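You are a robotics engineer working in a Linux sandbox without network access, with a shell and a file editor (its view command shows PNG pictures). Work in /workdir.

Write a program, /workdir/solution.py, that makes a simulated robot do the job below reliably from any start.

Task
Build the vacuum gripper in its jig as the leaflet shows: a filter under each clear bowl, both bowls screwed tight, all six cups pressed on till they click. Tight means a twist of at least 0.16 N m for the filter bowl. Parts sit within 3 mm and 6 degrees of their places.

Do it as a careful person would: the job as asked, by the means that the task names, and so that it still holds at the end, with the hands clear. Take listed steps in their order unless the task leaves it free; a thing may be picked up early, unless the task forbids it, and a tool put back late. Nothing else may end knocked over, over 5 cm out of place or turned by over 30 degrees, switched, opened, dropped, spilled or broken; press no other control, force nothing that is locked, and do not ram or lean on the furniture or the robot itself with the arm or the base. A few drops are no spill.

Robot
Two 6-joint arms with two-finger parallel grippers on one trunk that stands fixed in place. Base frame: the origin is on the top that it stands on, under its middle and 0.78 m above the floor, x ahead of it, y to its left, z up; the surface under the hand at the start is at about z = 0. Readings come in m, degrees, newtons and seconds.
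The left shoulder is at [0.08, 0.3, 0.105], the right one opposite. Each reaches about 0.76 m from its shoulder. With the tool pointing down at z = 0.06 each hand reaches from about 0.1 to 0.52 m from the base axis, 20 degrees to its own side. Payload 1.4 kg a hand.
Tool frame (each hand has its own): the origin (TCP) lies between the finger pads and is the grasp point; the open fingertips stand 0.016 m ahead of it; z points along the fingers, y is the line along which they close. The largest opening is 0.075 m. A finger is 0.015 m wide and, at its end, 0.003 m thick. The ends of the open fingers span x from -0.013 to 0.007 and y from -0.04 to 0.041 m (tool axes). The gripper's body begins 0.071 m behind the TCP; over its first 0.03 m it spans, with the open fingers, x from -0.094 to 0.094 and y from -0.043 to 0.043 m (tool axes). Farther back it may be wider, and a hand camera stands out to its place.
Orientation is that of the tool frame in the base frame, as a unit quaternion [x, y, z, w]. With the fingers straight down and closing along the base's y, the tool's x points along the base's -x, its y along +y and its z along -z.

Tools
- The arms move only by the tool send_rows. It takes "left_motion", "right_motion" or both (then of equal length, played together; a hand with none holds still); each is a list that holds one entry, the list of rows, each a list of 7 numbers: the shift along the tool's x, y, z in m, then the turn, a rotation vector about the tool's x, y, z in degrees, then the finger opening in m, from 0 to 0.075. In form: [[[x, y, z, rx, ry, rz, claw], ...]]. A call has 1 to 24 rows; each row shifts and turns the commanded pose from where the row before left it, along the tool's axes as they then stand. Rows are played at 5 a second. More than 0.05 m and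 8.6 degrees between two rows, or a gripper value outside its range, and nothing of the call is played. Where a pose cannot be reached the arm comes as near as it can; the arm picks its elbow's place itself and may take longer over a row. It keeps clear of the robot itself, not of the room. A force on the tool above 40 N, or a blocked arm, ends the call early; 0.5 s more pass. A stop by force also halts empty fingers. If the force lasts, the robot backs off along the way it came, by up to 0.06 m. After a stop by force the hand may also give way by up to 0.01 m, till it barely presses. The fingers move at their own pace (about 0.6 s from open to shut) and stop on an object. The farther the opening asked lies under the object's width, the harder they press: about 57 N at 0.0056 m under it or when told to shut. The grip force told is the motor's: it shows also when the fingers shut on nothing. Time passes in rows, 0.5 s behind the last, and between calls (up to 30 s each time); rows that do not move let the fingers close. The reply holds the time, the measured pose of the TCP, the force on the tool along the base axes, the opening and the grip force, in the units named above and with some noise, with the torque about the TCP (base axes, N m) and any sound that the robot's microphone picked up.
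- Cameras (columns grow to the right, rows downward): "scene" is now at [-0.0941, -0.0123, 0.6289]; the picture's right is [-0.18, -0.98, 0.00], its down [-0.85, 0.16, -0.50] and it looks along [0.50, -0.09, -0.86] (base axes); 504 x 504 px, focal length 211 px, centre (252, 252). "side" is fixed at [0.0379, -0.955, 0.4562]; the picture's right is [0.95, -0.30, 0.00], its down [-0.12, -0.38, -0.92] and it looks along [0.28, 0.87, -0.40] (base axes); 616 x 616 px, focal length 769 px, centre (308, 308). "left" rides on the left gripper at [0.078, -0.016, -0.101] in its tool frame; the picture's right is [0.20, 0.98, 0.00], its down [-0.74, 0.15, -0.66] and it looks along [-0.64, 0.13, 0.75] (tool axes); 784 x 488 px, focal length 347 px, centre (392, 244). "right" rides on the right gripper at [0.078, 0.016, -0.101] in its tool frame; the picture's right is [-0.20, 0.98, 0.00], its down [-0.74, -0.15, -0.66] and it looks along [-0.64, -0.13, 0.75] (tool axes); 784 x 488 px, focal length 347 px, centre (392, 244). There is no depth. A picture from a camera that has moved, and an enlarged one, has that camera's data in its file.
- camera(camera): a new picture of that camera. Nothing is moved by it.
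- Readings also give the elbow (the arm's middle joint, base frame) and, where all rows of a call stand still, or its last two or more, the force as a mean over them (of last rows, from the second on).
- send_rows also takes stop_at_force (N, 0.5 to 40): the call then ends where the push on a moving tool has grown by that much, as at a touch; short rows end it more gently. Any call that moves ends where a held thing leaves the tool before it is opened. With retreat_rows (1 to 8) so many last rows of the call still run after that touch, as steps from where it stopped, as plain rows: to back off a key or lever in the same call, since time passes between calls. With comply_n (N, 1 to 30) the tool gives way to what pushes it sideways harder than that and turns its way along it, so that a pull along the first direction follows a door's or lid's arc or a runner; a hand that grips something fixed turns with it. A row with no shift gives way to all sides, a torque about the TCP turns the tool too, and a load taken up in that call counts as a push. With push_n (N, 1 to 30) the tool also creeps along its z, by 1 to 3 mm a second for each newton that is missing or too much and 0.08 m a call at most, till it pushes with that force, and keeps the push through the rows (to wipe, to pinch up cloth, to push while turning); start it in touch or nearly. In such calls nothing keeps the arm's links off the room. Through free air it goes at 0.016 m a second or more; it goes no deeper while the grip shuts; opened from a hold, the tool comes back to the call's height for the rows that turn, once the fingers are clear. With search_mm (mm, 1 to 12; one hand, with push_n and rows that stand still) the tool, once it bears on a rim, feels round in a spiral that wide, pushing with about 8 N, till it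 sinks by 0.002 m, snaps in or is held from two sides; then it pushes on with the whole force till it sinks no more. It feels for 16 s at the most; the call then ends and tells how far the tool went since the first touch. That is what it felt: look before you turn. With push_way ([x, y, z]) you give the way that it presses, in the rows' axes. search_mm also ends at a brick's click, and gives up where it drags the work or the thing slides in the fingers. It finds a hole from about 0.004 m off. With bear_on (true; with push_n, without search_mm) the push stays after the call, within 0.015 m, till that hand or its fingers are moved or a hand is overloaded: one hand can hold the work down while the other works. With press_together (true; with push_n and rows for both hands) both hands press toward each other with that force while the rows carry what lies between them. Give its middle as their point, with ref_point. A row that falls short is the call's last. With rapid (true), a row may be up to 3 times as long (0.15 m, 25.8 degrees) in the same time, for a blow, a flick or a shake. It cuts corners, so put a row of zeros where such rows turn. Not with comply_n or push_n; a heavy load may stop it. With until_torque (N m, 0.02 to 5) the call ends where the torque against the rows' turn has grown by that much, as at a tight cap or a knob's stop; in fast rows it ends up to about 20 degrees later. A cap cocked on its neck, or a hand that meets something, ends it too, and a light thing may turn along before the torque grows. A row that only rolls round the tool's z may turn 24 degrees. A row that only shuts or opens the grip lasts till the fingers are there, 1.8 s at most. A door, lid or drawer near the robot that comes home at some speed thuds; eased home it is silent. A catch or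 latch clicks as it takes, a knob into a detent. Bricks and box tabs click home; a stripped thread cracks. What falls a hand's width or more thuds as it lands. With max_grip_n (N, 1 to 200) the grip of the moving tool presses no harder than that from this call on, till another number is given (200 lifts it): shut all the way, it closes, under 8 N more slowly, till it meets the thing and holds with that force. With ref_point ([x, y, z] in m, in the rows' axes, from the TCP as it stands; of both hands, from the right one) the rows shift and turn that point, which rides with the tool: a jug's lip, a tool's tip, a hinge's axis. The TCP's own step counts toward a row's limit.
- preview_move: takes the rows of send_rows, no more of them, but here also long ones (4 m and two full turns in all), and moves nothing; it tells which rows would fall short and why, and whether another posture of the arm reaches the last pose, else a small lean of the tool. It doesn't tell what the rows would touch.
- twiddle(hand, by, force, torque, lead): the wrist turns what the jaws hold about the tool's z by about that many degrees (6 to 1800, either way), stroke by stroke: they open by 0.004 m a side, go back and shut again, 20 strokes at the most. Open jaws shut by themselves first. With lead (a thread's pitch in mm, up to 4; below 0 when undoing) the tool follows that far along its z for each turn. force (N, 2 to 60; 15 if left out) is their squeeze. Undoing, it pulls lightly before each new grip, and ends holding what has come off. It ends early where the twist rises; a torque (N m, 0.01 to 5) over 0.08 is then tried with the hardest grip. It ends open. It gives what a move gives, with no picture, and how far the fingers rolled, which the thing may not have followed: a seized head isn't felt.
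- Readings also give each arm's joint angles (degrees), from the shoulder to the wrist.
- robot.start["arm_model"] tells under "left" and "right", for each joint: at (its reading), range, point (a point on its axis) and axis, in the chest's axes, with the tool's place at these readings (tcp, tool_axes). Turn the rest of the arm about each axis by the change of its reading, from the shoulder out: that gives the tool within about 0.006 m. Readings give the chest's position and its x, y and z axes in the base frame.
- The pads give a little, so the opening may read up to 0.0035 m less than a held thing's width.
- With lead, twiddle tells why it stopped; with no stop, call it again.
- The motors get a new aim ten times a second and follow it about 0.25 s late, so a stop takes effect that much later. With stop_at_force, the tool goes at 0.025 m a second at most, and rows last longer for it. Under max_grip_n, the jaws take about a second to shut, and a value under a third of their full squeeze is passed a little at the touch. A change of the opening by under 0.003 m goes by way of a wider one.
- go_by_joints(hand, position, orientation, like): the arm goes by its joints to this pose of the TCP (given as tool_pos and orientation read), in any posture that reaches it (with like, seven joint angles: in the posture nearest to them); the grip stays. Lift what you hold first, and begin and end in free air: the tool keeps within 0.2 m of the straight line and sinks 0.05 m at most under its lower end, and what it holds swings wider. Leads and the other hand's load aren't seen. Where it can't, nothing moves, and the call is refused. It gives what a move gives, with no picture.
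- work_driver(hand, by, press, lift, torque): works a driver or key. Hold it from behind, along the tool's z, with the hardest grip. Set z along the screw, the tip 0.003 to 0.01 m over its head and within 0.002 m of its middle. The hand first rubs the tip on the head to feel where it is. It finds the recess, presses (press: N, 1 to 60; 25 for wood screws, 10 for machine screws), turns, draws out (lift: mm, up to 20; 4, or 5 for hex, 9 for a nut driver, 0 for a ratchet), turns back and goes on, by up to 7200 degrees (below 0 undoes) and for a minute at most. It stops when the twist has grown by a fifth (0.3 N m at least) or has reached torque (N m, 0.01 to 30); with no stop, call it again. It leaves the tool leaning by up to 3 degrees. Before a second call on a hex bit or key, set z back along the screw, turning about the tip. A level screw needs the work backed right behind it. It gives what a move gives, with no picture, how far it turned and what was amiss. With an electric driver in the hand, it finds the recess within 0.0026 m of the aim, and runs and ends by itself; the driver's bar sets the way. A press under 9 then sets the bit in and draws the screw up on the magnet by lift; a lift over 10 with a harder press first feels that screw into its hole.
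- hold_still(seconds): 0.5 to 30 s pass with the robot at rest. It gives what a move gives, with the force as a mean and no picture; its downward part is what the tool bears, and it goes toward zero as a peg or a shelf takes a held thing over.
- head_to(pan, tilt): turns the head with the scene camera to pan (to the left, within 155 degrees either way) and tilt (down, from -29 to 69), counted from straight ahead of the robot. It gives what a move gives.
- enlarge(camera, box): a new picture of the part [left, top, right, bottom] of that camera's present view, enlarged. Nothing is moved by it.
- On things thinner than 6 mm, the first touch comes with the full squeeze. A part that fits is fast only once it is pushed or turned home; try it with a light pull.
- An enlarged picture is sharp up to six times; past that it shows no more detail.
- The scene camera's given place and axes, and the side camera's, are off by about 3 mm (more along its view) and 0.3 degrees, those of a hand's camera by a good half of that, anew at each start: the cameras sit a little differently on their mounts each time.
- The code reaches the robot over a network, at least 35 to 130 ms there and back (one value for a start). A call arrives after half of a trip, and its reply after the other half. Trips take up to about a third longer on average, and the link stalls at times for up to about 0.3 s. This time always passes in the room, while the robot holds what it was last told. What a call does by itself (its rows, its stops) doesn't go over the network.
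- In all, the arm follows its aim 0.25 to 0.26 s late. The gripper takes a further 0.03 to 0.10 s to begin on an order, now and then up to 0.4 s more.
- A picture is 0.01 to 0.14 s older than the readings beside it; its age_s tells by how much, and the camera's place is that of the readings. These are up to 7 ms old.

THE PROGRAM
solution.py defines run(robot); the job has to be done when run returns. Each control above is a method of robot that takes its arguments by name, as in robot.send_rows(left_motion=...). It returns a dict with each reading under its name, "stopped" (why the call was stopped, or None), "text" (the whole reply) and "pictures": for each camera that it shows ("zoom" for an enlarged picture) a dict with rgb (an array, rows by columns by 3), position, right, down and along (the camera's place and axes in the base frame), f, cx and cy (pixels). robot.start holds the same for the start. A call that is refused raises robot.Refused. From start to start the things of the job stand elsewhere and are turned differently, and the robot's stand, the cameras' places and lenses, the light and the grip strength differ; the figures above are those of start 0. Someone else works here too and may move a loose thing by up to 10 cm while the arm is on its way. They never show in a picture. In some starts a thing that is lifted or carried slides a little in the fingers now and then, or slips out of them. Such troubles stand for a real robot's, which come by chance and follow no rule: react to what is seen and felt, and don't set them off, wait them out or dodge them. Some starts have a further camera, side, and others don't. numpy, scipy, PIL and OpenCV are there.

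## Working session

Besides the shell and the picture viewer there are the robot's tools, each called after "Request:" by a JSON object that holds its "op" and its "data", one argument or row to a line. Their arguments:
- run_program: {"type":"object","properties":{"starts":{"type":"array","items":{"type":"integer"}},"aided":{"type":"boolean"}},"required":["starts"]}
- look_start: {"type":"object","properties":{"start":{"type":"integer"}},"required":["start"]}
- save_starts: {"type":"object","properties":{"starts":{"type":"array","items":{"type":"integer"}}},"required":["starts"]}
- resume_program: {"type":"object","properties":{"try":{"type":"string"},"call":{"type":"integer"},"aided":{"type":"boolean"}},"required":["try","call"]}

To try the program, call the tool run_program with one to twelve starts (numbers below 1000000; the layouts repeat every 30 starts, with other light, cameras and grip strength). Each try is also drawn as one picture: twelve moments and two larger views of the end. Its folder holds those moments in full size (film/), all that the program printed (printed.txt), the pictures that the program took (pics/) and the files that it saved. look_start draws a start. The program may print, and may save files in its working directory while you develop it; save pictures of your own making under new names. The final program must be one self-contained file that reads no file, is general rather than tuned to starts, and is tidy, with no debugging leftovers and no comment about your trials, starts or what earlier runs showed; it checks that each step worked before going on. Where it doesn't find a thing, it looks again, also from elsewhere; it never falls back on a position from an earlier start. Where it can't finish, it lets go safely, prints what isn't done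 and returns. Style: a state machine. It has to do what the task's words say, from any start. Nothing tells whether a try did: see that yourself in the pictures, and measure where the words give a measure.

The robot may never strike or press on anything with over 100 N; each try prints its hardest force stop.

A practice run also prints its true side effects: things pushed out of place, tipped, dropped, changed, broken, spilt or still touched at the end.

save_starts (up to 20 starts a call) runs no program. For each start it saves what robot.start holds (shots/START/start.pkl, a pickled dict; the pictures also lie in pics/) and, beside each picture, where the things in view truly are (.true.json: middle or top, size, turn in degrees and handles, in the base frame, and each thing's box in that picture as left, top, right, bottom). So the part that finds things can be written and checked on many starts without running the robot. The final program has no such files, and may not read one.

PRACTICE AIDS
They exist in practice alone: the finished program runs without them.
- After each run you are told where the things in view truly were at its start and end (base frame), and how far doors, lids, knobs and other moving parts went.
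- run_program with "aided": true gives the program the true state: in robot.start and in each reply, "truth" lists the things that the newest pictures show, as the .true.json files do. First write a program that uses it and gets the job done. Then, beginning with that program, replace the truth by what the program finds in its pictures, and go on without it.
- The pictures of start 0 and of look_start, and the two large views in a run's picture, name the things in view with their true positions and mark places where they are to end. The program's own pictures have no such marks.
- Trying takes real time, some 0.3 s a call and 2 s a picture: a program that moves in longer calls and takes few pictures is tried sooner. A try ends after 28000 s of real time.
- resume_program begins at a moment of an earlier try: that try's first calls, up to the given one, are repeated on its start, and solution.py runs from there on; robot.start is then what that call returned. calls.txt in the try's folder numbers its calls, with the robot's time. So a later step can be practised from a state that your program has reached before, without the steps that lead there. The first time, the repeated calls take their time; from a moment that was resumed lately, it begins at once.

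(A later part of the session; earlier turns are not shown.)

```bash
cd /workdir && cat s/c_link.py s/d_find.py
```

```text
# ---------------------------------------------------------------- the arm's geometry

JOINTS = [0, 1, 3, 4, 5, 6]


class Linkage:
    """An arm's geometry, as it is read and as it truly is; the second is learnt from pictures."""

    def __init__(self, model, chest):
        self.home = np.array(model['at'])[JOINTS] * DEG
        self.limits = np.array(model['range'])[JOINTS] * DEG
        self.limits[2, 0], self.limits[4] = 22 * DEG, (20 * DEG, 160 * DEG)    # keeps the elbow and the wrist bent
        self.points = carry(chest, np.array(model['point'])[JOINTS])
        self.axes = unit(np.array(model['axis'])[JOINTS] @ chest[:3, :3].T)
        self.tool = chest @ frame(turn(turn_of(np.array(model['tool_axes']).T)), model['tcp'])
        self.pivots = np.vstack([self.points, self.tool[:3, 3]])
        self.twists = np.zeros((6, 4, 4))
        self.twists[:, :3, :3] = cross(np.eye(3), self.axes[:, None])
        self.twists[:, :3, 3] = cross(self.points, self.axes)
        self.flaws = np.zeros((7, 6))
        self.bends = np.tile(np.eye(4), (7, 1, 1))
        self.doubt = np.diag(np.tile([2.5 * MM] * 3 + [0.4 * DEG] * 3, 7) ** 2)
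        self.doubt[:3, :3] = np.eye(3) * (6 * MM) ** 2
        for j, axis in enumerate(self.axes):
            self.doubt[6 * j + 3:6 * j + 6, 6 * j + 3:6 * j + 6] += np.outer(axis, axis) * (2.5 * DEG) ** 2

    def links(self, q, true=True):
        """How each link has moved from where the model puts it."""
        T, links = np.eye(4), np.empty(q.shape[:-1] + (7, 4, 4))
        for j in range(7):
            links[..., j, :, :] = T = T @ self.bends[j] if true else T
            if j < 6:
                a, twist = (q[..., j] - self.home[j])[..., None, None], self.twists[j]
                T = T @ (np.eye(4) + np.sin(a) * twist + (1 - np.cos(a)) * (twist @ twist))
        return links

    def pose(self, q, true=True):
        return self.links(q, true)[..., 6, :, :] @ self.tool

    def places(self, links):
        return (links[..., :3, :3] @ self.pivots[..., None])[..., 0] + links[..., :3, 3]

    def jacobian(self, q, true=True):
        links = self.links(q, true)
        axes, places = (links[..., :6, :3, :3] @ self.axes[..., None])[..., 0], self.places(links)
        J = np.concatenate([cross(axes, places[..., 6:, :] - places[..., :6, :]), axes], -1).swapaxes(-1, -2)
        return links[..., 6, :, :] @ self.tool, J

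    def solve(self, goals, seed=None, spare=3 * DEG):
        """Joint angles for each goal, and whether they reach it with that much travel to spare."""
        shape, goals = goals.shape[:-2], goals.reshape(-1, 4, 4)
        q = np.broadcast_to(self.home if seed is None else seed, shape + (6,)).reshape(-1, 6).copy()
        if seed is None:
            bearing = goals[:, :2, 3] - self.points[0, :2]
            q[:, 0] = self.axes[0, 2] * np.arctan2(bearing[:, 1], bearing[:, 0])
        weight = np.array([1, 1, 1, 0.2, 0.2, 0.2])
        left, busy = np.full(len(q), np.inf), np.arange(len(q))
        for step in range(30):
            T, J = self.jacobian(q[busy])
            miss, J = gap(T, goals[busy]) * weight, J * weight[:, None]
            going = (norm(miss) > 2e-5) & ((step < 6) | (norm(miss) < 0.9 * left[busy]))
            left[busy] = norm(miss)
            busy, miss, J = busy[going], miss[going], J[going]
            if not len(busy):
                break
            dq = (J.swapaxes(1, 2) @ np.linalg.solve(J @ J.swapaxes(1, 2) + 1e-5 * np.eye(6), miss[..., None]))[..., 0]
            dq *= np.minimum(1, 0.5 / np.abs(dq).max(1))[:, None]
            q[busy] = np.clip(q[busy] + dq, self.limits[:, 0] + spare, self.limits[:, 1] - spare)
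        return q.reshape(shape + (6,)), (left < 1e-4).reshape(shape)

    def learn(self, q, seen, noise):
        """One Kalman step from a measured tool pose; noise is its 6 x 6 covariance."""
        before = self.flaws.ravel().copy()
        for _ in range(3):
            links = self.links(q)
            places = self.places(links)
            H = np.zeros((6, 42))
            for j, R in enumerate(links[:, :3, :3]):
                H[:3, 6 * j:6 * j + 3] = H[3:, 6 * j + 3:6 * j + 6] = R
                H[:3, 6 * j + 3:6 * j + 6] = cross(R.T, places[6] - places[j]).T
            gain = self.doubt @ H.T @ np.linalg.inv(H @ self.doubt @ H.T + noise)
            miss = gap(links[6] @ self.tool, seen) + H @ (self.flaws.ravel() - before)
            self.flaws = (before + gain @ miss).reshape(7, 6)
            R = turn(self.flaws[:, 3:])
            self.bends = frame(R, self.pivots - (R @ self.pivots[..., None])[..., 0] + self.flaws[:, :3])
        self.doubt = self.doubt - gain @ H @ self.doubt


# ---------------------------------------------------------------- finding parts

SURE = 0.45


@dataclass(eq=False)
class Part:
    kind: Kind
    pose: np.ndarray
    score: float = 1.0

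    @property
    def centre(self):
        return carry(self.pose, self.kind.middle)

    @property
    def axis(self):
        return self.pose[:3, 2]

    @property
    def hulls(self):
        return hulls(self.kind.pieces, self.pose)


def posed(kind, centre, axis, aside=None):
    """A part's frame, with its y level or else as near to aside as can be."""
    aside = cross(UP, axis) + [0, 1e-9, 0] if aside is None else aside
    ahead = unit(cross(aside, axis))
    return frame(np.stack([ahead, cross(axis, ahead), axis], -1), centre - axis * kind.height / 2)


def rest_height(kind, axis):
    """How high the part's middle lies over what it rests on."""
    corners = np.vstack([piece.corners for piece in kind.pieces])
    rim = np.unique(np.c_[norm(corners[:, :2]), corners[:, 2] - kind.height / 2].round(5), axis=0)
    return (norm(axis[..., :2])[..., None] * rim[:, 0] - axis[..., 2:] * rim[:, 1]).max(-1)


def rest_axes(kind, headings):
    """The ways a part can rest: upright, on its head, or on its side."""
    lying = direction(np.arange(headings) * 2 * np.pi / headings, kind.lean)
    return np.vstack([UP, lying[:headings // 2]] if kind is FILTER else [UP, -UP, lying])


@cache
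def silhouettes(kind, count=48):
    """Edge points about the part's middle, with their tangents, as seen from each 5 degrees off its axis."""
    camera = View(dict(rgb=np.zeros((360, 360, 3)), right=[1, 0, 0], down=[0, 1, 0], along=UP, position=[0, 0, 0], f=1000, cx=180, cy=180))
    table = []
    for slant in np.arange(37) * 5 * DEG:
        R = turn([0, slant - np.pi, 0])
        line = outline(kind.pieces, camera, inv(frame(R, kind.middle - 0.2 * R[:, 2])))
        picks = np.linspace(0, len(line.points) - 1, count).astype(int)
        table.append([line.points[picks] - kind.middle, line.tangents[picks]])
    return np.array(table, np.float32)


class Scanner:
    """Rates how well a picture shows parts at many poses at once."""
    WAYS, SPREADS = 12, np.array([0, 1, 2, 4, 7, 11, 16, 24])

    def __init__(self, view):
        self.view = view
        self.hidden = view.hidden.copy()
        self.tints = {colour: tint(view.rgb, colour) for colour in ('blue', 'red', 'brass')}
        light = np.log(cv2.GaussianBlur(view.rgb, (0, 0), 0.6) + 25)
        gx, gy = cv2.Sobel(light, -1, 1, 0) / 8, cv2.Sobel(light, -1, 0, 1) / 8
        double = (gx * gx - gy * gy).mean(2), (2 * gx * gy).mean(2)
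        power, way = np.hypot(*double), np.arctan2(*double[::-1])
        crest = np.sqrt(power / (cv2.dilate(power, np.ones((5, 5))) + 1e-9))
        self.strength = power / (power + 0.025 ** 2) * crest
        ways = [(255 * self.strength * np.maximum(np.cos(way - 2 * np.pi * i / self.WAYS), 0) ** 3).astype(np.uint8) for i in range(self.WAYS)]
        self.edges = np.array([[cv2.dilate(one, cv2.getStructuringElement(cv2.MORPH_ELLIPSE, (2 * r + 1,) * 2)) for one in ways] for r in self.SPREADS])

    def hue(self, kind, uv):
        if kind.colour in self.tints:
            return self.view.at(self.tints[kind.colour], uv)
        return 1 - np.max([self.view.at(image, uv) for image in self.tints.values()], 0)

    def rate(self, kind, centres, axes, tolerance):
        view = self.view
        c = carry(inv(view.pose), centres).astype(np.float32)
        a = (axes @ view.pose[:3, :3]).astype(np.float32)
        aside = unit(cross(c, a) + np.float32(1e-9))
        basis = np.stack([cross(aside, a), aside, a], 1)
        shape = silhouettes(kind)[np.round(angle(a, -c) / (5 * DEG)).astype(int)] @ basis[:, None]
        points, tangents = shape[:, 0] + c[:, None], shape[:, 1]
        along = tangents[..., :2] * points[..., 2:] - points[..., :2] * tangents[..., 2:]
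        way = np.round(np.arctan2(along[..., 0], -along[..., 1]) * self.WAYS / np.pi).astype(int) % self.WAYS
        level = np.abs(self.SPREADS - tolerance * view.f / np.maximum(c[:, 2:], 0.02)).argmin(1)
        uv, inner = view.pixels(points), view.pixels(0.75 * shape[:, 0, ::3] + c[:, None])
        x, y = np.moveaxis(np.clip(uv + 0.5, 0, view.size - 1).astype(int), -1, 0)
        edges = np.where(view.shows(uv) & ~self.hidden[y, x], self.edges[level[:, None], way, y, x] / 255, 0.25).mean(1)
        hue = np.where(view.at(self.hidden, inner), 0.6, self.hue(kind, inner)).mean(1)
        return edges * np.minimum(hue / 0.75, 1)

    def refine(self, kind, centres, axes, shift, tilt, floor=None, tries=48):
        """Improves each guess by ever finer random steps. With a floor, the parts stay resting on it."""
        rows = np.arange(len(centres))
        for scale in (1, 0.7, 0.5, 0.35, 0.25, 0.15):
            steps = RANDOM.normal(size=(2, len(rows), tries, 3)) * scale
            steps[:, :, 0] = 0
            c = (centres[:, None] + steps[0] * shift).reshape(-1, 3)
            a = unit(axes[:, None] + cross(steps[1] * tilt, axes[:, None])).reshape(-1, 3)
            if floor is not None:
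                c[:, 2] = np.repeat(floor, tries) + rest_height(kind, a)
            scores = self.rate(kind, c, a, 0.8 * scale * np.max(shift)).reshape(-1, tries)
            best = rows * tries + scores.argmax(1)
            centres, axes = c[best], a[best]
        return centres, axes, self.rate(kind, centres, axes, 0.6 * MM)

    def guesses(self, kind, spots, keep=30):
        """The likeliest resting poses of that kind over these points of the floor."""
        uv = self.view.project(spots + UP * kind.radius)
        busy = cv2.dilate(cv2.blur(self.strength, (9, 9)), np.ones((25, 25)))
        spots = spots[self.view.shows(uv) & (self.hue(kind, uv) > 0.3) & (self.view.at(busy, uv) > 0.12)]
        found = []
        for axis in rest_axes(kind, 16) if len(spots) else []:
            centres = spots + UP * rest_height(kind, axis)
            scores = self.rate(kind, centres, np.tile(axis, (len(spots), 1)), 3 * MM)
            for _ in range(keep if abs(axis[2]) > 0.5 else keep // 4):
                i = scores.argmax()
                if scores[i] > 0.4:
                    found.append(np.r_[centres[i], axis, spots[i, 2]])
                scores[norm(centres - centres[i]) < 0.012] = 0
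        if not found:
            return []
        found = np.array(found)
        centres, axes, scores = self.refine(kind, found[:, :3], found[:, 3:6], 2.5 * MM, [1 * DEG, 1 * DEG, 8 * DEG], found[:, 6], 24)
        return [Part(kind, posed(kind, c, a), s) for c, a, s in zip(centres, axes, scores) if s > SURE]

    def plain(self, spots):
        """Those of the points round which the picture shows nothing but bare floor."""
        uv = self.view.project(spots[:, None] + grid(np.linspace(-0.022, 0.022, 9), np.linspace(-0.022, 0.022, 9), [0]))
        busy = self.view.at(cv2.dilate(cv2.blur(self.strength, (5, 5)), np.ones((5, 5))), uv)
        return spots[(self.view.shows(uv) & (busy < 0.3)).all(1)]

    def rate_part(self, part):
        return self.rate(part.kind, part.centre[None], part.axis[None], 0.6 * MM)[0]

    def parts(self, spots):
        """The parts that rest on these points of the floor; each hides what lies behind it."""
        found = []
        for part in sorted((part for kind in KINDS for part in self.guesses(kind, spots)), key=lambda part: -part.score):
            part.score = self.rate_part(part)
            if part.score > SURE and all(norm(part.centre - other.centre) > 0.7 * (part.kind.radius + other.kind.radius) for other in found):
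                found.append(part)
                self.hidden |= self.view.shadow(part.hulls)
        return found


def measure(view, part, shift, tilt):
    """The part as the view shows it, about that far from where it is thought to be. tilt is about each of the base axes."""
    kind, scanner, count = part.kind, Scanner(view), 16
    centres = part.centre + RANDOM.normal(size=(count, 3)) * shift * np.linspace(0, 1, count)[:, None]
    centres, axes, scores = scanner.refine(kind, centres, np.tile(part.axis, (count, 1)), shift / 2, tilt)
    pose = posed(kind, centres[scores.argmax()], axes[scores.argmax()])
    pose, hits = fit(kind.pieces, view, pose, [0.005] * 3 + [0.1] * 3, (6, 4, 3, 2, 2), pivot=kind.middle)
    found = Part(kind, pose)
    found.score = scanner.rate_part(found)
    DEV.measured(view, part, found, hits)
    return found
```

```bash
cd /workdir && cat s/e_arm.py s/f_bench.py
```

```text
# ---------------------------------------------------------------- moving an arm

OPEN = 0.075
FRICTION = np.array([0.15, 0.6, 0.45, 0.25, 0.25, 0.25]) * DEG    # how far each joint trails its command
STIFFNESS = np.array([80.0, 80.0, 80.0, 20.0, 10.0, 10.0])    # N m a radian
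PARKED = np.array([-110, 10, 75, 65, 90, 0]) * DEG
SHOULDER = np.array([0.0, -1, 0, 0, 0, 0])    # the joint move that lifts the hand

# The hand as balls (x, y, z, radius) in the tool's frame. A finger is given from its inner face.
FINGER = np.array([(x, r, z, r) for z, back, r, count in
                   ((14.5, -8, 1.5, 3), (9, -13, 2.2, 4), (2, -20, 3, 4), (-6, -28, 3.7, 4),
                    (-15, -37, 4.7, 4), (-26, -48, 6, 4), (-39, -72, 8, 5), (-54, -94, 10, 5))
                   for x in np.linspace(5 - r, back + r, count)]) * MM
FINGER_FRONT = FINGER[:, 0] + FINGER[:, 3] > 0.004
BODY = np.array([(x, y, -78, 18) for x in (-9, -33, -56, -80) for y in (-29, 0, 29)] + [(-44, 0, z, 36) for z in (-115, -150, -185)]
                + [(55, 0, -122, 21), (20, 0, -122, 21)]) * MM


class Trouble(Exception):
    """A step did not work out."""


class Unseen(Trouble):
    """A camera did not make out what it looked for."""


class Arm:
    """One arm with its gripper and camera. Its poses are true ones, as far as its linkage has learnt."""

    def __init__(self, robot, side):
        start = robot.start
        self.robot, self.side, self.camera = robot, side, Camera(robot, side)
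        self.link = Linkage(start['arm_model'][side], frame(turn(turn_of(np.array(start['chest axes']).T)), start['chest position']))
        self.sounds, self.sights, self.parked = '', 0, False
        self.opening, self.load, self.midplanes = OPEN, None, []
        self.aim, self.bearing = None, np.zeros(6)
        self.note(start)
        self.eye = frame(self.pose[:3, :3].T @ self.camera.lens.pose[:3, :3], [0.0776, 0.016 if side == 'right' else -0.016, -0.1008])

    @property
    def pose(self):
        return self.link.pose(self.q)

    @property
    def held(self):
        """The load, in the base frame."""
        return Part(self.load.kind, self.pose @ self.load.pose)

    @property
    def clicked(self):
        return 'snap' in self.sounds

    @property
    def point(self):
        """The point that has to be accurate, in the tool's frame: the load's foot, or else the tool's origin."""
        return self.load.pose[:3, 3] if self.load else np.zeros(3)

    @property
    def midplane(self):
        """Where along the tool's y the fingers meet, as its camera sees it."""
        return np.median(self.midplanes) if self.midplanes else 0.0

    def note(self, reply):
        """Takes the readings. The joint angles are sharpened by the tool's pose, which is read more finely."""
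        place, quaternion, angles, self.width, self.moment = (
            np.array(reply[f'{self.side}_{name}']) for name in ('tool_pos', 'orientation', 'joint angles', 'gripper_width', 'moment'))
        q, weight = angles[JOINTS] * DEG, np.repeat([7.5, 0.6], 3)
        T, J = self.link.jacobian(q, False)
        J, miss = J * weight[:, None], gap(T, frame(Rotation.from_quat(quaternion).as_matrix(), place)) * weight
        self.q = q + np.linalg.solve(J.T @ J + np.eye(6), J.T @ miss)
        self.sounds += ' '.join(line for line in reply.get('text', '').splitlines() if line.startswith('heard'))
        DEV.note(self, reply)

    def anchor(self):
        """Sets the command to where the arm is: a stop leaves it unknown, and many rows let it wander."""
        self.aim, self.bearing = self.q, np.zeros(6)
        T = self.link.pose(self.q, False)
        try:
            self.note(self.robot.go_by_joints(hand=self.side, position=T[:3, 3].tolist(), like=(np.insert(self.q, 2, 0) / DEG).tolist(),
                                              orientation=Rotation.from_matrix(T[:3, :3]).as_quat().tolist()))
        except self.robot.Refused as refusal:
            print(f'The {self.side} arm goes on from its readings: {refusal}')

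    def drive(self, path, pause=1, pace=0.035, **limits):
        """Runs the command through these joint angles."""
        if self.aim is None:
            self.anchor()
        stops, self.parked = [self.aim], False
        for goal in path:
            poses = self.link.pose(np.linspace(stops[-1], goal, 9), False)
            steps = gap(poses[:-1], poses[1:])
            count = int(8 * max(norm(steps[:, :3]).max() / pace, norm(steps[:, 3:]).max() / (8 * DEG))) + 1
            stops += list(np.linspace(stops[-1], goal, count + 1)[1:])
        poses = self.link.pose(np.array(stops + stops[-1:] * pause), False)
        steps = inv(poses[:-1]) @ poses[1:]
        rows = np.c_[steps[:, :3, 3], turn_of(steps[:, :3, :3]) / DEG, np.full(len(steps), self.opening)].round(8).tolist()
        self.aim = None
        for first in range(0, len(rows), 24):
            reply = self.robot.send_rows(**{f'{self.side}_motion': [rows[first:first + 24]]}, **limits)
            self.note(reply)
            if reply['stopped']:
                raise Trouble(f'the {self.side} arm was stopped: {reply["stopped"]}')
        self.aim = stops[-1]

    def follow(self, poses, push=0.0, **limits):
        """Runs the tool through poses, leading each joint by its friction and bearing down with push newtons."""
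        if self.aim is None:
            self.anchor()
        q, lag, path = self.q, np.clip(0.75 * (self.aim - self.q - self.bearing), -3 * FRICTION, 3 * FRICTION), []
        for pose in poses:
            goal, reached = self.link.solve(pose, q, 0.5 * DEG)
            if not reached:
                raise Trouble(f'a pose is out of the {self.side} arm\'s reach')
            lead = 0.8 * FRICTION * np.tanh((goal - q) / (0.15 * DEG))
            q, lag = goal, np.where(lead > 0, np.maximum(lag, lead), np.minimum(lag, lead))
            self.bearing = -push * np.r_[UP, cross(pose[:3, :3] @ self.point, UP)] @ self.link.jacobian(q)[1] / STIFFNESS
            path.append(q + lag + self.bearing)
        self.drive(path, **limits)

    def move(self, goal, push=0.0):
        """Goes straight to the goal."""
        here = self.pose
        way = gap(here, goal)
        count = int(max(norm(way[:3]) / 0.006, norm(way[3:]) / (6 * DEG))) + 1
        steps = np.arange(1, count + 1)[:, None] / count * way
        self.follow(frame(turn(steps[:, 3:]) @ here[:3, :3], here[:3, 3] + steps[:, :3]), push)

    def settle(self, goal, tolerance):
        """Corrects till the point is that close, sideways, to where the goal puts it. The joints stick and slip, so it may take a few goes."""
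        for attempt in range(8):
            miss = carry(goal, self.point) - carry(self.pose, self.point)
            if norm(miss * [1, 1, 0.4]) < tolerance * (1 + attempt / 6) and norm(gap(self.pose, goal)[3:]) < 1 * DEG:
                break
            self.move(goal)
        DEV.log('settle', attempt, miss / MM)

    def rise(self, height):
        """Goes up: straight as far as the arm reaches, and the rest of the way from the shoulder."""
        steps = np.linspace(0, height, 9)
        reached = self.link.solve(shifted(self.pose, steps[:, None] * UP), self.q, 1 * DEG)[1]
        straight = steps[np.cumprod(reached) > 0].max(initial=0)
        if straight:
            self.move(shifted(self.pose, straight * UP))
        if straight < height:
            self.drive([self.q + SHOULDER * (height - straight) / 0.35])

    def fingers(self, opening):
        self.opening = opening
        self.drive([], pause=3)

    def grips(self, kind):
        return 1.5 * kind.radius < self.width < 2 * kind.radius + 0.003

    def placing(self, pose):
        """The tool's pose that gives the load this foot and axis with the least turning."""
        held = self.held
        return frame(swing(held.axis, pose[:3, 2]) @ held.pose[:3, :3], pose[:3, 3]) @ inv(self.load.pose)

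    def finger_balls(self, opening):
        return [(FINGER + [0, opening / 2, 0, 0]) * [1, side, 1, 1] + [0, self.midplane, 0, 0] for side in (-1, 1)]

    def balls(self, q, opening, load=None):
        """The centres and radii of balls that fill the forearm, the hand and its load at these joint angles."""
        balls = [*self.finger_balls(opening), BODY, np.r_[carry(self.eye, -0.012 * UP), 0.022]]
        if load:
            balls.append(np.c_[carry(load.pose, np.linspace(0.2, 0.8, 3)[:, None] * UP * load.kind.height), [load.kind.radius] * 3])
        balls, links = np.vstack(balls), self.link.links(q)
        joints = self.link.places(links)
        wrist = np.stack([joints[..., 4, :], joints[..., 3, :], (2 * joints[..., 3, :] + joints[..., 2, :]) / 3], -2)
        return np.concatenate([carry(links[..., 6, :, :] @ self.link.tool, balls[:, :3]), wrist], -2), np.r_[balls[:, 3], [0.055] * 3]

    def finger_hulls(self, pose, opening, which=slice(None)):
        corners = np.vstack([np.eye(3), -np.eye(3)])
        return [carry(pose, (balls[which, None, :3] + corners * balls[which, None, 3:]).reshape(-1, 3)) for balls in self.finger_balls(opening)]

    def sees(self, q, points, opening):
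        """How well the camera would see each point from these joint angles, from 0 to 1."""
        lens = self.camera.lens
        blind = lens.shadow(self.finger_hulls(lens.pose @ inv(self.eye), opening))
        points = carry(inv(self.link.pose(q) @ self.eye), points)
        uv = lens.pixels(points)
        return (lens.shows(uv, 25) & ~lens.at(blind, uv)) * np.minimum(1, 0.19 / norm(points)) ** 2

    def look(self, centre=None, size=None, which=slice(None)):
        """A view in which the fingers, or those of their balls, are marked as in the way."""
        view = self.camera.take(self.pose @ self.eye, centre, size)
        view.hidden = view.shadow(self.finger_hulls(self.pose, float(self.width), which))
        return view


# ---------------------------------------------------------------- what is on the table

CELL = 0.006
ROOM = np.array([[0.2, -0.72, 0.0], [0.8, 0.6, 0.33]])    # the space in which other things are mapped
LEAFLET_SLOPE, TALLEST = np.tan(55 * DEG), 0.12


@dataclass(eq=False)
class Seat:
    """A place on the manifold. It is filled once its part is on it, and done once that is fast."""
    kind: Kind
    pose: np.ndarray
    filled: bool = False
    done: bool = False

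    @property
    def part(self):
        return Part(self.kind, self.pose)


def post(pose, radius, height):
    """A solid: the pose of its middle, its half sizes, and how far it is rounded out about its z."""
    return pose @ frame(p=UP * height / 2), UP * height / 2, radius


def slab(pose, half_x, half_y, top):
    return pose @ frame(p=UP * (top - 0.1)), np.array([half_x, half_y, 0.1]), 0.0


def brush(size):
    return np.ones((size, size), np.uint8)


class Bench:
    """The manifold with its seats, the loose parts, and everything that an arm has to keep clear of."""

    def __init__(self, pose, view, arms):
        self.pose, self.parts, self.rests = pose, [], []
        self.seats = [Seat(kind, pose @ frame(p=[x * MM, y * MM, kind.seated])) for kind in KINDS for x, y in kind.seats]
        self.landmarks = carry(pose, [[x * MM, y * MM, 0.05] for kind in (FILTER, SMALL, LARGE) for x, y in kind.seats])
        self.fixed = [slab(pose, 2, 2, 0), slab(pose, *BOARD), slab(pose, PLATE[0] + 0.008, PLATE[1] + 0.008, PLATE[2])]
        self.fixed += [post(frame(p=[-0.05, 0, 0]), 0.04, 0.7)] + [post(frame(p=arm.link.points[0] * [1, 1, 0]), 0.06, 0.15) for arm in arms]
        for kind, shapes in ((FILTER, ((0.0113, 0.0484), (0.0034, 0.062))), (SMALL, ((0.0085, 0.083),)), (LARGE, ((0.0085, 0.083),))):
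            self.fixed += [post(pose @ frame(p=[x * MM, y * MM, 0]), *shape) for x, y in kind.seats for shape in shapes]
        self.fixed += [post(pose @ frame(p=[PLATE[0] + 0.01, y * MM, 0]), 0.009, PLATE[2]) for _, y in FILTER.seats]
        self.room = self.map_room(view)
        self.spots = self.floor(grid(np.arange(0.05, 0.66, 0.005), np.arange(-0.75, 0.6, 0.005)))
        self.spots = self.spots[self.free(self.spots + 0.01 * UP) > 0.004]

    def floor(self, xy):
        """The points on the table, the board or the plate at these places."""
        points = np.c_[xy, np.zeros(len(xy))]
        away = np.abs(carry(inv(self.pose), points)[:, :2])
        points[:, 2] = np.select([(away < PLATE[:2]).all(1), (away < BOARD[:2]).all(1)], [PLATE[2], BOARD[2]])
        return points

    def is_level(self, spot):
        around = self.floor(spot[:2] + grid([-0.025, 0.025], [-0.025, 0.025]))
        return (around[:, 2] == spot[2]).all() and spot[2] < PLATE[2] and self.free(spot + 0.01 * UP) > 0.04

    def rested(self, part):
        """The part set exactly as it would rest, if it is nearly so."""
        axes = np.array([UP, -UP, direction(np.arctan2(part.axis[1], part.axis[0]), part.kind.lean)])
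        axis = axes[(axes @ part.axis).argmax()]
        errors = np.array([0, BOARD[2], PLATE[2]]) + rest_height(part.kind, axis) - part.centre[2]
        error = errors[np.abs(errors).argmin()]
        if angle(axis, part.axis) > 8 * DEG:
            return part.pose
        return posed(part.kind, part.centre + UP * error * (abs(error) < 0.0045), axis)

    def map_room(self, view):
        """The distance to the other things, which are far lighter or darker than the table. Each is taken to rise
        from its foot as high as the picture allows for a thing half as deep as high; the wide white one, the leaflet, leans back."""
        xs, ys, zs = (np.arange(low, high, CELL) for low, high in ROOM.T)
        ground, shape, grey = self.floor(grid(xs, ys)), (len(xs), len(ys)), view.rgb.mean(2)
        board = np.median(view.at(grey, view.project(ground[ground[:, 2] == BOARD[2]])))
        white, black = ndimage.binary_fill_holes(ndimage.binary_closing(grey > 1.2 * board, brush(3))), grey < 0.25 * board
        white &= ~view.shadow([carry(self.pose, grid([-0.07, 0.07], [-0.14, 0.14], [0, PLATE[2]]))])
        odd = ndimage.binary_fill_holes(ndimage.binary_closing(white | black, brush(5)))
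        solid = np.stack([view.at(odd, view.project(ground * [1, 1, 0] + z * UP)).reshape(shape) for z in zs], -1)
        leaflet = ndimage.binary_opening(view.at(white, view.project(ground * [1, 1, 0])).reshape(shape), brush(17))
        leaflet = ndimage.binary_dilation(leaflet, brush(5)) & solid[..., 0]
        solid[..., 0] = leaflet | ndimage.binary_opening(solid[..., 0] & ~leaflet & (ground[:, 2] == 0).reshape(shape), brush(7))
        solid &= zs <= np.where(leaflet, LEAFLET_SLOPE * CELL * leaflet.cumsum(0), TALLEST)[..., None]
        for level in range(len(zs)):
            solid[..., level] &= leaflet | ndimage.binary_opening(solid[..., level], np.ones((level // 2 + 1, 1)))
        solid = np.logical_and.accumulate(solid, -1)
        DEV.room(view, solid)
        return ndimage.distance_transform_edt(~solid).astype(np.float32) * CELL - CELL / 2

    def free(self, points):
        """How far points are from the other things."""
        inside = np.clip(points, ROOM[0], ROOM[1] - CELL)
        return np.hypot(self.room[tuple(np.moveaxis(np.round((inside - ROOM[0]) / CELL).astype(int), -1, 0))].clip(0), norm(points - inside))

    def clearances(self, centres, radii, without=None):
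        """For each set of balls, how far it is from each thing that matters."""
        centres = centres.astype(np.float32)
        low, high = centres.min((0, 1)), centres.max((0, 1))
        things = [thing for thing in self.parts + [seat for seat in self.seats if seat.filled] if thing is not without]
        found = [(self.free(centres) - radii).min(-1)]
        for pose, half, rounding in self.fixed + [post(thing.pose, thing.kind.radius, thing.kind.height) for thing in things]:
            if norm(pose[:3, 3] - np.clip(pose[:3, 3], low, high)) < norm(half) + rounding + 0.06:
                x, y, z = np.moveaxis(np.abs(carry(inv(pose).astype(np.float32), centres)) - half.astype(np.float32), -1, 0)
                out = np.hypot(x.clip(0), y.clip(0)) + np.minimum(np.maximum(x, y), 0) - rounding
                found.append((np.hypot(out.clip(0), z.clip(0)) + np.minimum(np.maximum(out, z), 0) - radii).min(-1))
        return np.stack(found, -1)

    def seated_hulls(self, without=None):
        return [hull for seat in self.seats if seat.filled and seat is not without for hull in seat.part.hulls]

    def seat_under(self, part):
        """The seat that this part stands on, if any."""
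        for seat in self.seats:
            if seat.kind is part.kind and part.axis[2] > 0.98 and norm((part.pose[:3, 3] - seat.pose[:3, 3]) * [1, 1, 0.5]) < 0.005:
                return seat
        return None

    def wanting(self, kind):
        return [seat for seat in self.seats if seat.kind is kind and not seat.filled]
```

```bash
cd /workdir && cat s/g_plan.py s/z_dev.py; cat build.py ed.py dv.py
```

```text
# ---------------------------------------------------------------- planning

ROLLS = frame(turn(np.arange(24)[:, None] * 15 * DEG * UP))
GRIPS = grid(np.arange(-17, 19) * 10 * DEG, [0.007, 0.0115])    # the tool's pitch against a part, and how far along its z the part is held
GRIP_COSTS = (GRIPS[:, 0].clip(-1.2, 1.2) / 0.7) ** 2 + 2.0 * (GRIPS[:, 1] > 0.01)
ABOVE = 0.04
TRANSFER_COST = 5.0


@dataclass
class Way:
    """How a hand holds a part at a place: the tool's pose, the joint angles above it, and how far the fingers open there."""
    cost: float = np.inf
    tool: np.ndarray = None
    above: np.ndarray = None
    opening: float = OPEN


def grip_poses(arm, kind, grips):
    """The part's pose in the tool's frame for each pitch and depth."""
    R = attitude(0.0, grips[:, 0])
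    points = np.c_[np.tile([-0.003, arm.midplane], (len(grips), 1)), grips[:, 1]]
    return inv(frame(R, kind.hold * UP - (R @ points[..., None])[..., 0]))


def rate_tools(arm, bench, kind, tools, rise, without):
    """For each tool pose: its cost, the joint angles that much above it, and the opening to use."""
    cost, opening = np.full(len(tools), np.inf), np.full(len(tools), OPEN)
    q, good = arm.link.solve(tools, spare=4 * DEG)
    above = q.copy()
    if good.any():
        above[good], good[good] = arm.link.solve(shifted(tools[good], rise * UP), q[good], 4 * DEG)
    if good.any():
        shut = bench.clearances(*arm.balls(q[good], 2 * kind.radius - 0.001), without)
        good[good] = shut.min(1) > 0.0015
    if good.any():
        gaps = np.array([0.007, 0.004])
        clear = [bench.clearances(*arm.balls(q[good], 2 * (kind.radius + spare)), without) for spare in gaps]
        risks = np.array([np.where(c.min(1) > 0.0015, 6 * np.exp(-c.clip(0) / 0.004).sum(1), np.inf) for c in clear]) + [[0], [0.7]]
        travel = np.minimum(np.minimum(q, above) - arm.link.limits[:, 0], arm.link.limits[:, 1] - np.maximum(q, above))[good]
        cost[good] = risks.min(0) + 3 * np.exp(-travel / (8 * DEG)).sum(1) + 0.2 * q[good, 5] ** 2
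        opening[good] = 2 * (kind.radius + gaps[risks.argmin(0)])
    return cost, above, opening


def ways(arm, bench, place, grips, near=0.0):
    """For each grip, the best way to hold a part at the place, which is a part or a seat."""
    kind, seat = place.kind, isinstance(place, Seat)
    tools = place.pose @ ROLLS @ inv(grips)[:, None]
    grip, roll = np.nonzero((np.abs(tools[..., 2, 1]) < 0.2) & (tools[..., 2, 2] < 0.15))
    found = [Way() for _ in grips]
    if len(grip):
        rise = max(ABOVE - 0.015, kind.mouth - kind.seated + 0.01) if seat else ABOVE
        cost, above, opening = rate_tools(arm, bench, kind, tools[grip, roll], rise, place)
        cost += near * norm(above - arm.q) + 5 * np.abs(tools[grip, roll, 2, 1])
        if seat:
            cost += 8 * np.exp(-arm.sees(above, bench.landmarks, 2 * kind.radius).sum(1))
        for i in np.nonzero(np.isfinite(cost))[0]:
            if cost[i] < found[grip[i]].cost:
                found[grip[i]] = Way(cost[i], tools[grip[i], roll[i]], above[i], opening[i])
    return found


@dataclass
class Transfer:
    """One pick and place, with the cost of the whole route that it begins."""
    cost: float
    arm: Arm
    grip: np.ndarray
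    part: Part
    place: object


def rest_places(bench, kind, axes):
    spots = [spot for spot in bench.rests if all(norm(part.centre - spot) > 0.055 for part in bench.parts)]
    return [Part(kind, posed(kind, spot + UP * rest_height(kind, axis), axis)) for spot in spots for axis in axes]


def route(arms, bench, parts, goals, whim):
    """The first transfer of the cheapest route that brings one of the parts to one of the goals. If need be it leads
    by way of rests on the table, where the part changes hands or is gripped anew. whim adds chance to the costs."""
    kind, extra = parts[0].kind, np.tile(GRIP_COSTS, len(arms)) + whim * RANDOM.random(len(arms) * len(GRIPS))
    extra += np.repeat([0.7 * arm.parked for arm in arms], len(GRIPS))
    lying = direction(np.arange(8) * 45 * DEG, kind.lean)
    places, costs, best = [], [], None
    for more, enough in ((parts + goals, 1.6), (rest_places(bench, kind, [UP]), 4.0), (rest_places(bench, kind, lying), np.inf)):
        places += more
        costs += [[way.cost for arm in arms for way in ways(arm, bench, place, grip_poses(arm, kind, GRIPS))] for place in more]
        table = np.array(costs)
        queue, visited = [(whim * RANDOM.random(), i, ()) for i in range(len(parts))], set()
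        heapq.heapify(queue)
        while queue:
            total, i, first = heapq.heappop(queue)
            if places[i] in goals:
                start, end, label = first
                best = Transfer(total, arms[label // len(GRIPS)], GRIPS[label % len(GRIPS)], places[start], places[end])
                break
            if i not in visited:
                visited.add(i)
                legs = table[i] + table + extra + TRANSFER_COST
                for j in range(len(parts), len(places)):
                    if j not in visited and np.isfinite(legs[j].min()):
                        heapq.heappush(queue, (total + legs[j].min(), j, first or (i, j, int(legs[j].argmin()))))
        if best and best.cost < enough * 2 * TRANSFER_COST:
            break
    return best


def vantages(arm, bench, points, count):
    """Joint angles, unlike each other, from which the hand's camera sees the points well and the hand is far from everything."""
    q = RANDOM.uniform(np.array([-60, -10, 35, 10, 70, -100]) * DEG, np.array([85, 70, 130, 80, 110, 100]) * DEG, (12000, 6))
    worth = arm.sees(q, points, OPEN).mean(1) * (arm.link.pose(q)[:, 2, 2] < -0.7) * (arm.link.pose(q)[:, 2, 3] > 0.1)
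    likely = np.argsort(-worth)[:600]
    likely = likely[(worth[likely] > 0) & (bench.clearances(*arm.balls(q[likely], OPEN)).min(1) > 0.035)]
    q, worth, chosen = q[likely], worth[likely], []
    for _ in range(min(count, len(q))):
        novelty = np.min([norm((q - other) * [2, 2, 2, 1, 1, 0.6]) for other in chosen] + [np.full(len(q), 1.5)], 0)
        chosen.append(q[(worth * novelty).argmax()])
    return chosen


def travel(arm, bench, goal):
    """Takes the arm to these joint angles by the safest of a number of paths: lifted more or less at each end, and drawn in between."""
    paths, margin = [], 0.0 if arm.sights > 2 else 0.015
    for first, last, tuck in grid([0, 7, 15, 28], [0, 7, 15, 28], [0, 22]) * DEG:
        a, b = arm.q + first * SHOULDER, goal + last * SHOULDER
        paths.append([arm.q, a, (a + b) / 2 + tuck * np.array([0, -1, 1, -0.3, 0, 0]), b, goal])
    paths = np.clip(paths, arm.link.limits[:, 0], arm.link.limits[:, 1])
    samples = np.concatenate([np.linspace(paths[:, i], paths[:, i + 1], n, axis=1) for i, n in enumerate((8, 20, 20, 8))], 1)
    centres, radii = arm.balls(samples, float(max(arm.width, arm.opening)), arm.load)
    clear = bench.clearances(centres.reshape(-1, len(radii), 3), radii).min(1).reshape(len(paths), -1)
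    lengths = norm(np.diff(centres, axis=1)).max(-1)
    best = (lengths * (1 + 60 * np.exp(((margin - np.minimum(clear[:, 1:], clear[:, :-1])) / 0.006).clip(max=20)))).sum(1).argmin()
    DEV.log('travel', best, round(clear[best].min() / MM), round(clear[best, 8:-8].min() / MM))
    if clear[best].min() < min(0, clear[best, 0], clear[best, -1]) - 0.001:
        raise Trouble(f'no free path for the {arm.side} arm')
    stops = paths[best]
    arm.anchor()
    arm.drive([q for before, q in zip(stops, stops[1:-1]) if norm(q - before) > 0] + [goal], pause=2, pace=0.025 if arm.load else 0.04)
    DEV.log('lag', (arm.aim - arm.q) / DEG)


import os, time, pickle, traceback
np.set_printoptions(precision=2, suppress=True, linewidth=200)
class Dev:
    def __init__(s):
        s.on = 'runs' in os.getcwd(); s.f = open('log.txt', 'a') if s.on else None; s.n = 0; s.t = 0; s.t0 = time.time(); s.force = 0
    def log(s, *a):
        a = [round(float(x), 2) if isinstance(x, (float, np.floating)) else x for x in a]
        if s.f: print('  ', *a, file=s.f, flush=True)
        elif getattr(s, 'loud', 0): print(*a)
    def note(s, arm, r):
        s.t = r.get('time_s', s.t); s.calls = getattr(s, 'calls', 0) + 1
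        extra = [l for l in r.get('text', '').split('\n') if l and not l.startswith(('left_', 'right_', 'time_s', 'chest', 'head ', 'right joints', 'left joints'))]
        if (extra or r.get('stopped')) and s.t: s.log('!!', s.t, r.get('stopped'), extra)
    def state(s, job, st):
        if s.f: print(f'== {st.__name__} {job.arm.side} t={s.t} real={time.time() - s.t0:.0f} cpu={time.process_time():.0f}', file=s.f, flush=True)
    def draw(s, v, pieces, pose, im=None, colour=None):
        if im is None: im = (255 * (v.rgb / 255) ** 0.7 * np.where(v.hidden, 0.75, 1)[..., None]).astype(np.uint8)
        o = outline(pieces, v, inv(v.pose) @ pose)
        if len(o.uv):
            off, w = nearest_edges(v, o, 2, colour)
            for uv, g in zip(np.round(o.uv).astype(int), (w > 0) & (np.abs(off) < 1)): im[uv[1]:uv[1] + 2, uv[0]:uv[0] + 2] = (0, 255, 0) if g else (255, 0, 255)
        return im
    def save(s, name, im, v=None, **data):
        s.n += 1
        if s.on:
            cv2.imwrite(f'd{s.n:03d}_{name}.jpg', im[..., ::-1])
            if v is not None: pickle.dump(dict(rgb=cv2.imencode('.png', v.raw)[1], pose=v.pose, f=v.f, centre=v.centre, hidden=np.packbits(v.hidden), **data), open(f'd{s.n:03d}_{name}.pkl', 'wb'))
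        return f'd{s.n:03d}'
    def measured(s, v, part, found, hits):
        n = s.save('m_' + found.kind.name[:2], s.draw(v, found.kind.pieces, found.pose), v, kind=KINDS.index(part.kind), prior=part.pose, found=found.pose)
        s.log('measure', n, found.kind.name, 'score', found.score, 'hits', hits.mean(), 'moved', (found.centre - part.centre) / MM, 'axis', angle(found.axis, part.axis) / DEG)
    def room(s, v, solid):
        h = solid.sum(-1)[::-1, ::-1]; s.save('room', cv2.resize(cv2.applyColorMap((h * 4.5).astype(np.uint8), cv2.COLORMAP_JET), None, fx=3, fy=3), v); s.solid = solid
    def located(s, v, pose, hits):
        s.log('located', s.save('loc', s.draw(v, MANIFOLD, pose, colour='brass'), v, found=pose), pose[:3, 3] / MM, turn_of(pose[:3, :3]) / DEG, hits.sum(), hits.mean())
    def scanned(s, v, found):
        im = s.draw(v, [], np.eye(4))
        for p in found: s.draw(v, p.kind.pieces, p.pose, im)
        s.log('scan', s.save('scan', im, v), ' '.join(f'{p.kind.name[0]}{p.score:.2f}' for p in found))
    def surveyed(s, job):
        for p in job.bench.parts: s.log('part', p.kind.name, p.score, p.centre / MM, p.axis)
        s.log('rests', len(job.bench.rests))
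    def chosen(s, t):
        s.log('chosen', t.part.kind.name, t.arm.side, 'cost', t.cost, 'grip', round(t.grip[0] / DEG), t.grip[1] / MM, t.part.centre / MM, '->', type(t.place).__name__, t.place.pose[:3, 3] / MM, t.place.pose[:3, 2])
    def sighted(s, job, v, pose, hits):
        a = job.arm; e = gap(a.pose, job.bench.pose @ inv(pose) @ a.pose)
        s.log('sight', s.save('sight', s.draw(v, MANIFOLD, pose, colour='brass'), v, prior=job.bench.pose, found=pose, tool=a.pose), e[:3] / MM, e[3:] / DEG, hits.sum(), hits.mean())
DEV = Dev()
_init = View.__init__
def _view_init(self, picture, pose=None):
    _init(self, picture, pose); self.raw = np.asarray(picture['rgb'])[..., :3].astype(np.uint8)
    self.given = frame(turn(turn_of(np.array([picture['right'], picture['down'], picture['along']], float).T)), picture['position'])
View.__init__ = _view_init
_print = print
def print(*a, **k):
    _print(*a, **k)
    if 'file' not in k and DEV.f: _print('PRINT', *a, file=DEV.f, flush=True)
import sys,glob,re
final=len(sys.argv)>1 and sys.argv[1]=='final'
src=''.join(open(f).read() for f in sorted(glob.glob('/workdir/s/[a-y]_*.py')))
if final: src=''.join(l for l in src.splitlines(True) if not l.strip().startswith('DEV.'))
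else: src+=open('/workdir/s/z_dev.py').read()+''.join(open(f).read() for f in sys.argv[1:])
compile(src,'solution.py','exec');open('/workdir/solution.py','w').write(src);print(len(src.splitlines()),'lines')
def sub(f,a,b,n=1):
    f='/workdir/s/'+[x for x in __import__('os').listdir('/workdir/s') if x.startswith(f)][0];t=open(f).read()
    assert t.count(a)==n,(f,a,t.count(a));open(f,'w').write(t.replace(a,b))
def between(f,a,b,new):
    f='/workdir/s/'+[x for x in __import__('os').listdir('/workdir/s') if x.startswith(f)][0];t=open(f).read()
    assert t.count(a)==1,(f,a,t.count(a));i=t.index(a);j=t.index(b,i+1) if b else len(t);open(f,'w').write(t[:i]+new+t[j:])
import pickle,time,json,glob,os,sys
for f in sorted(glob.glob('/workdir/s/[a-z]_*.py')): exec(compile(open(f).read(),f,'exec'))
from mont import mont
from PIL import Image
np.set_printoptions(precision=2,suppress=True,linewidth=200)
def dec(p): return {**p,'rgb':cv2.imdecode(p['rgb'],-1)}
def draw(v,pieces,pose,im=None,col=None,colour=None):
    if im is None: im=(255*(v.rgb/255)**0.7).astype(np.uint8)
    o=outline(pieces,v,inv(v.pose)@pose)
    if not len(o.uv): return im
    off,w=nearest_edges(v,o,2,colour)
    for uv,g in zip(np.round(o.uv).astype(int),(w>0)&(np.abs(off)<1)): im[uv[1]:uv[1]+2,uv[0]:uv[0]+2]=col or((0,255,0) if g else (255,0,255))
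    return im
def truth(s):
    T={}
    for f in glob.glob(f'/workdir/shots/{s%30}/pics/*.true.json'):
        for t in json.load(open(f))['things']: T[(t['name'],tuple(t['centre']))]=t
    return list(T.values())
def man_at(s):
    c=[t for t in truth(s) if t['name']=='gripper leaflet'][0]['centre']
    return np.array([0.265 if c[0]<0.52 else 0.315,round((c[1]-0.205+0.02)/0.05)*0.05-0.02,0])
NAME={'large bellows cup':LARGE,'small bellows cup':SMALL,'filter bowl':BOWL,'filter':FILTER}

def loadv(f):
    d=pickle.load(open(f,'rb'));rgb=cv2.imdecode(d['rgb'],-1)
    v=View(dict(rgb=rgb,right=[1,0,0],down=[0,1,0],along=[0,0,1],position=[0,0,0],f=d['f'],cx=d['centre'][0]+.5,cy=d['centre'][1]+.5),d['pose'])
    v.hidden=np.unpackbits(d['hidden'])[:v.hidden.size].reshape(v.hidden.shape)>0
    return v,d
class Fake:
    Refused=KeyError
    def __init__(s,n): s.start=pickle.load(open(f'/workdir/shots/{n%30}/start.pkl','rb'))
```

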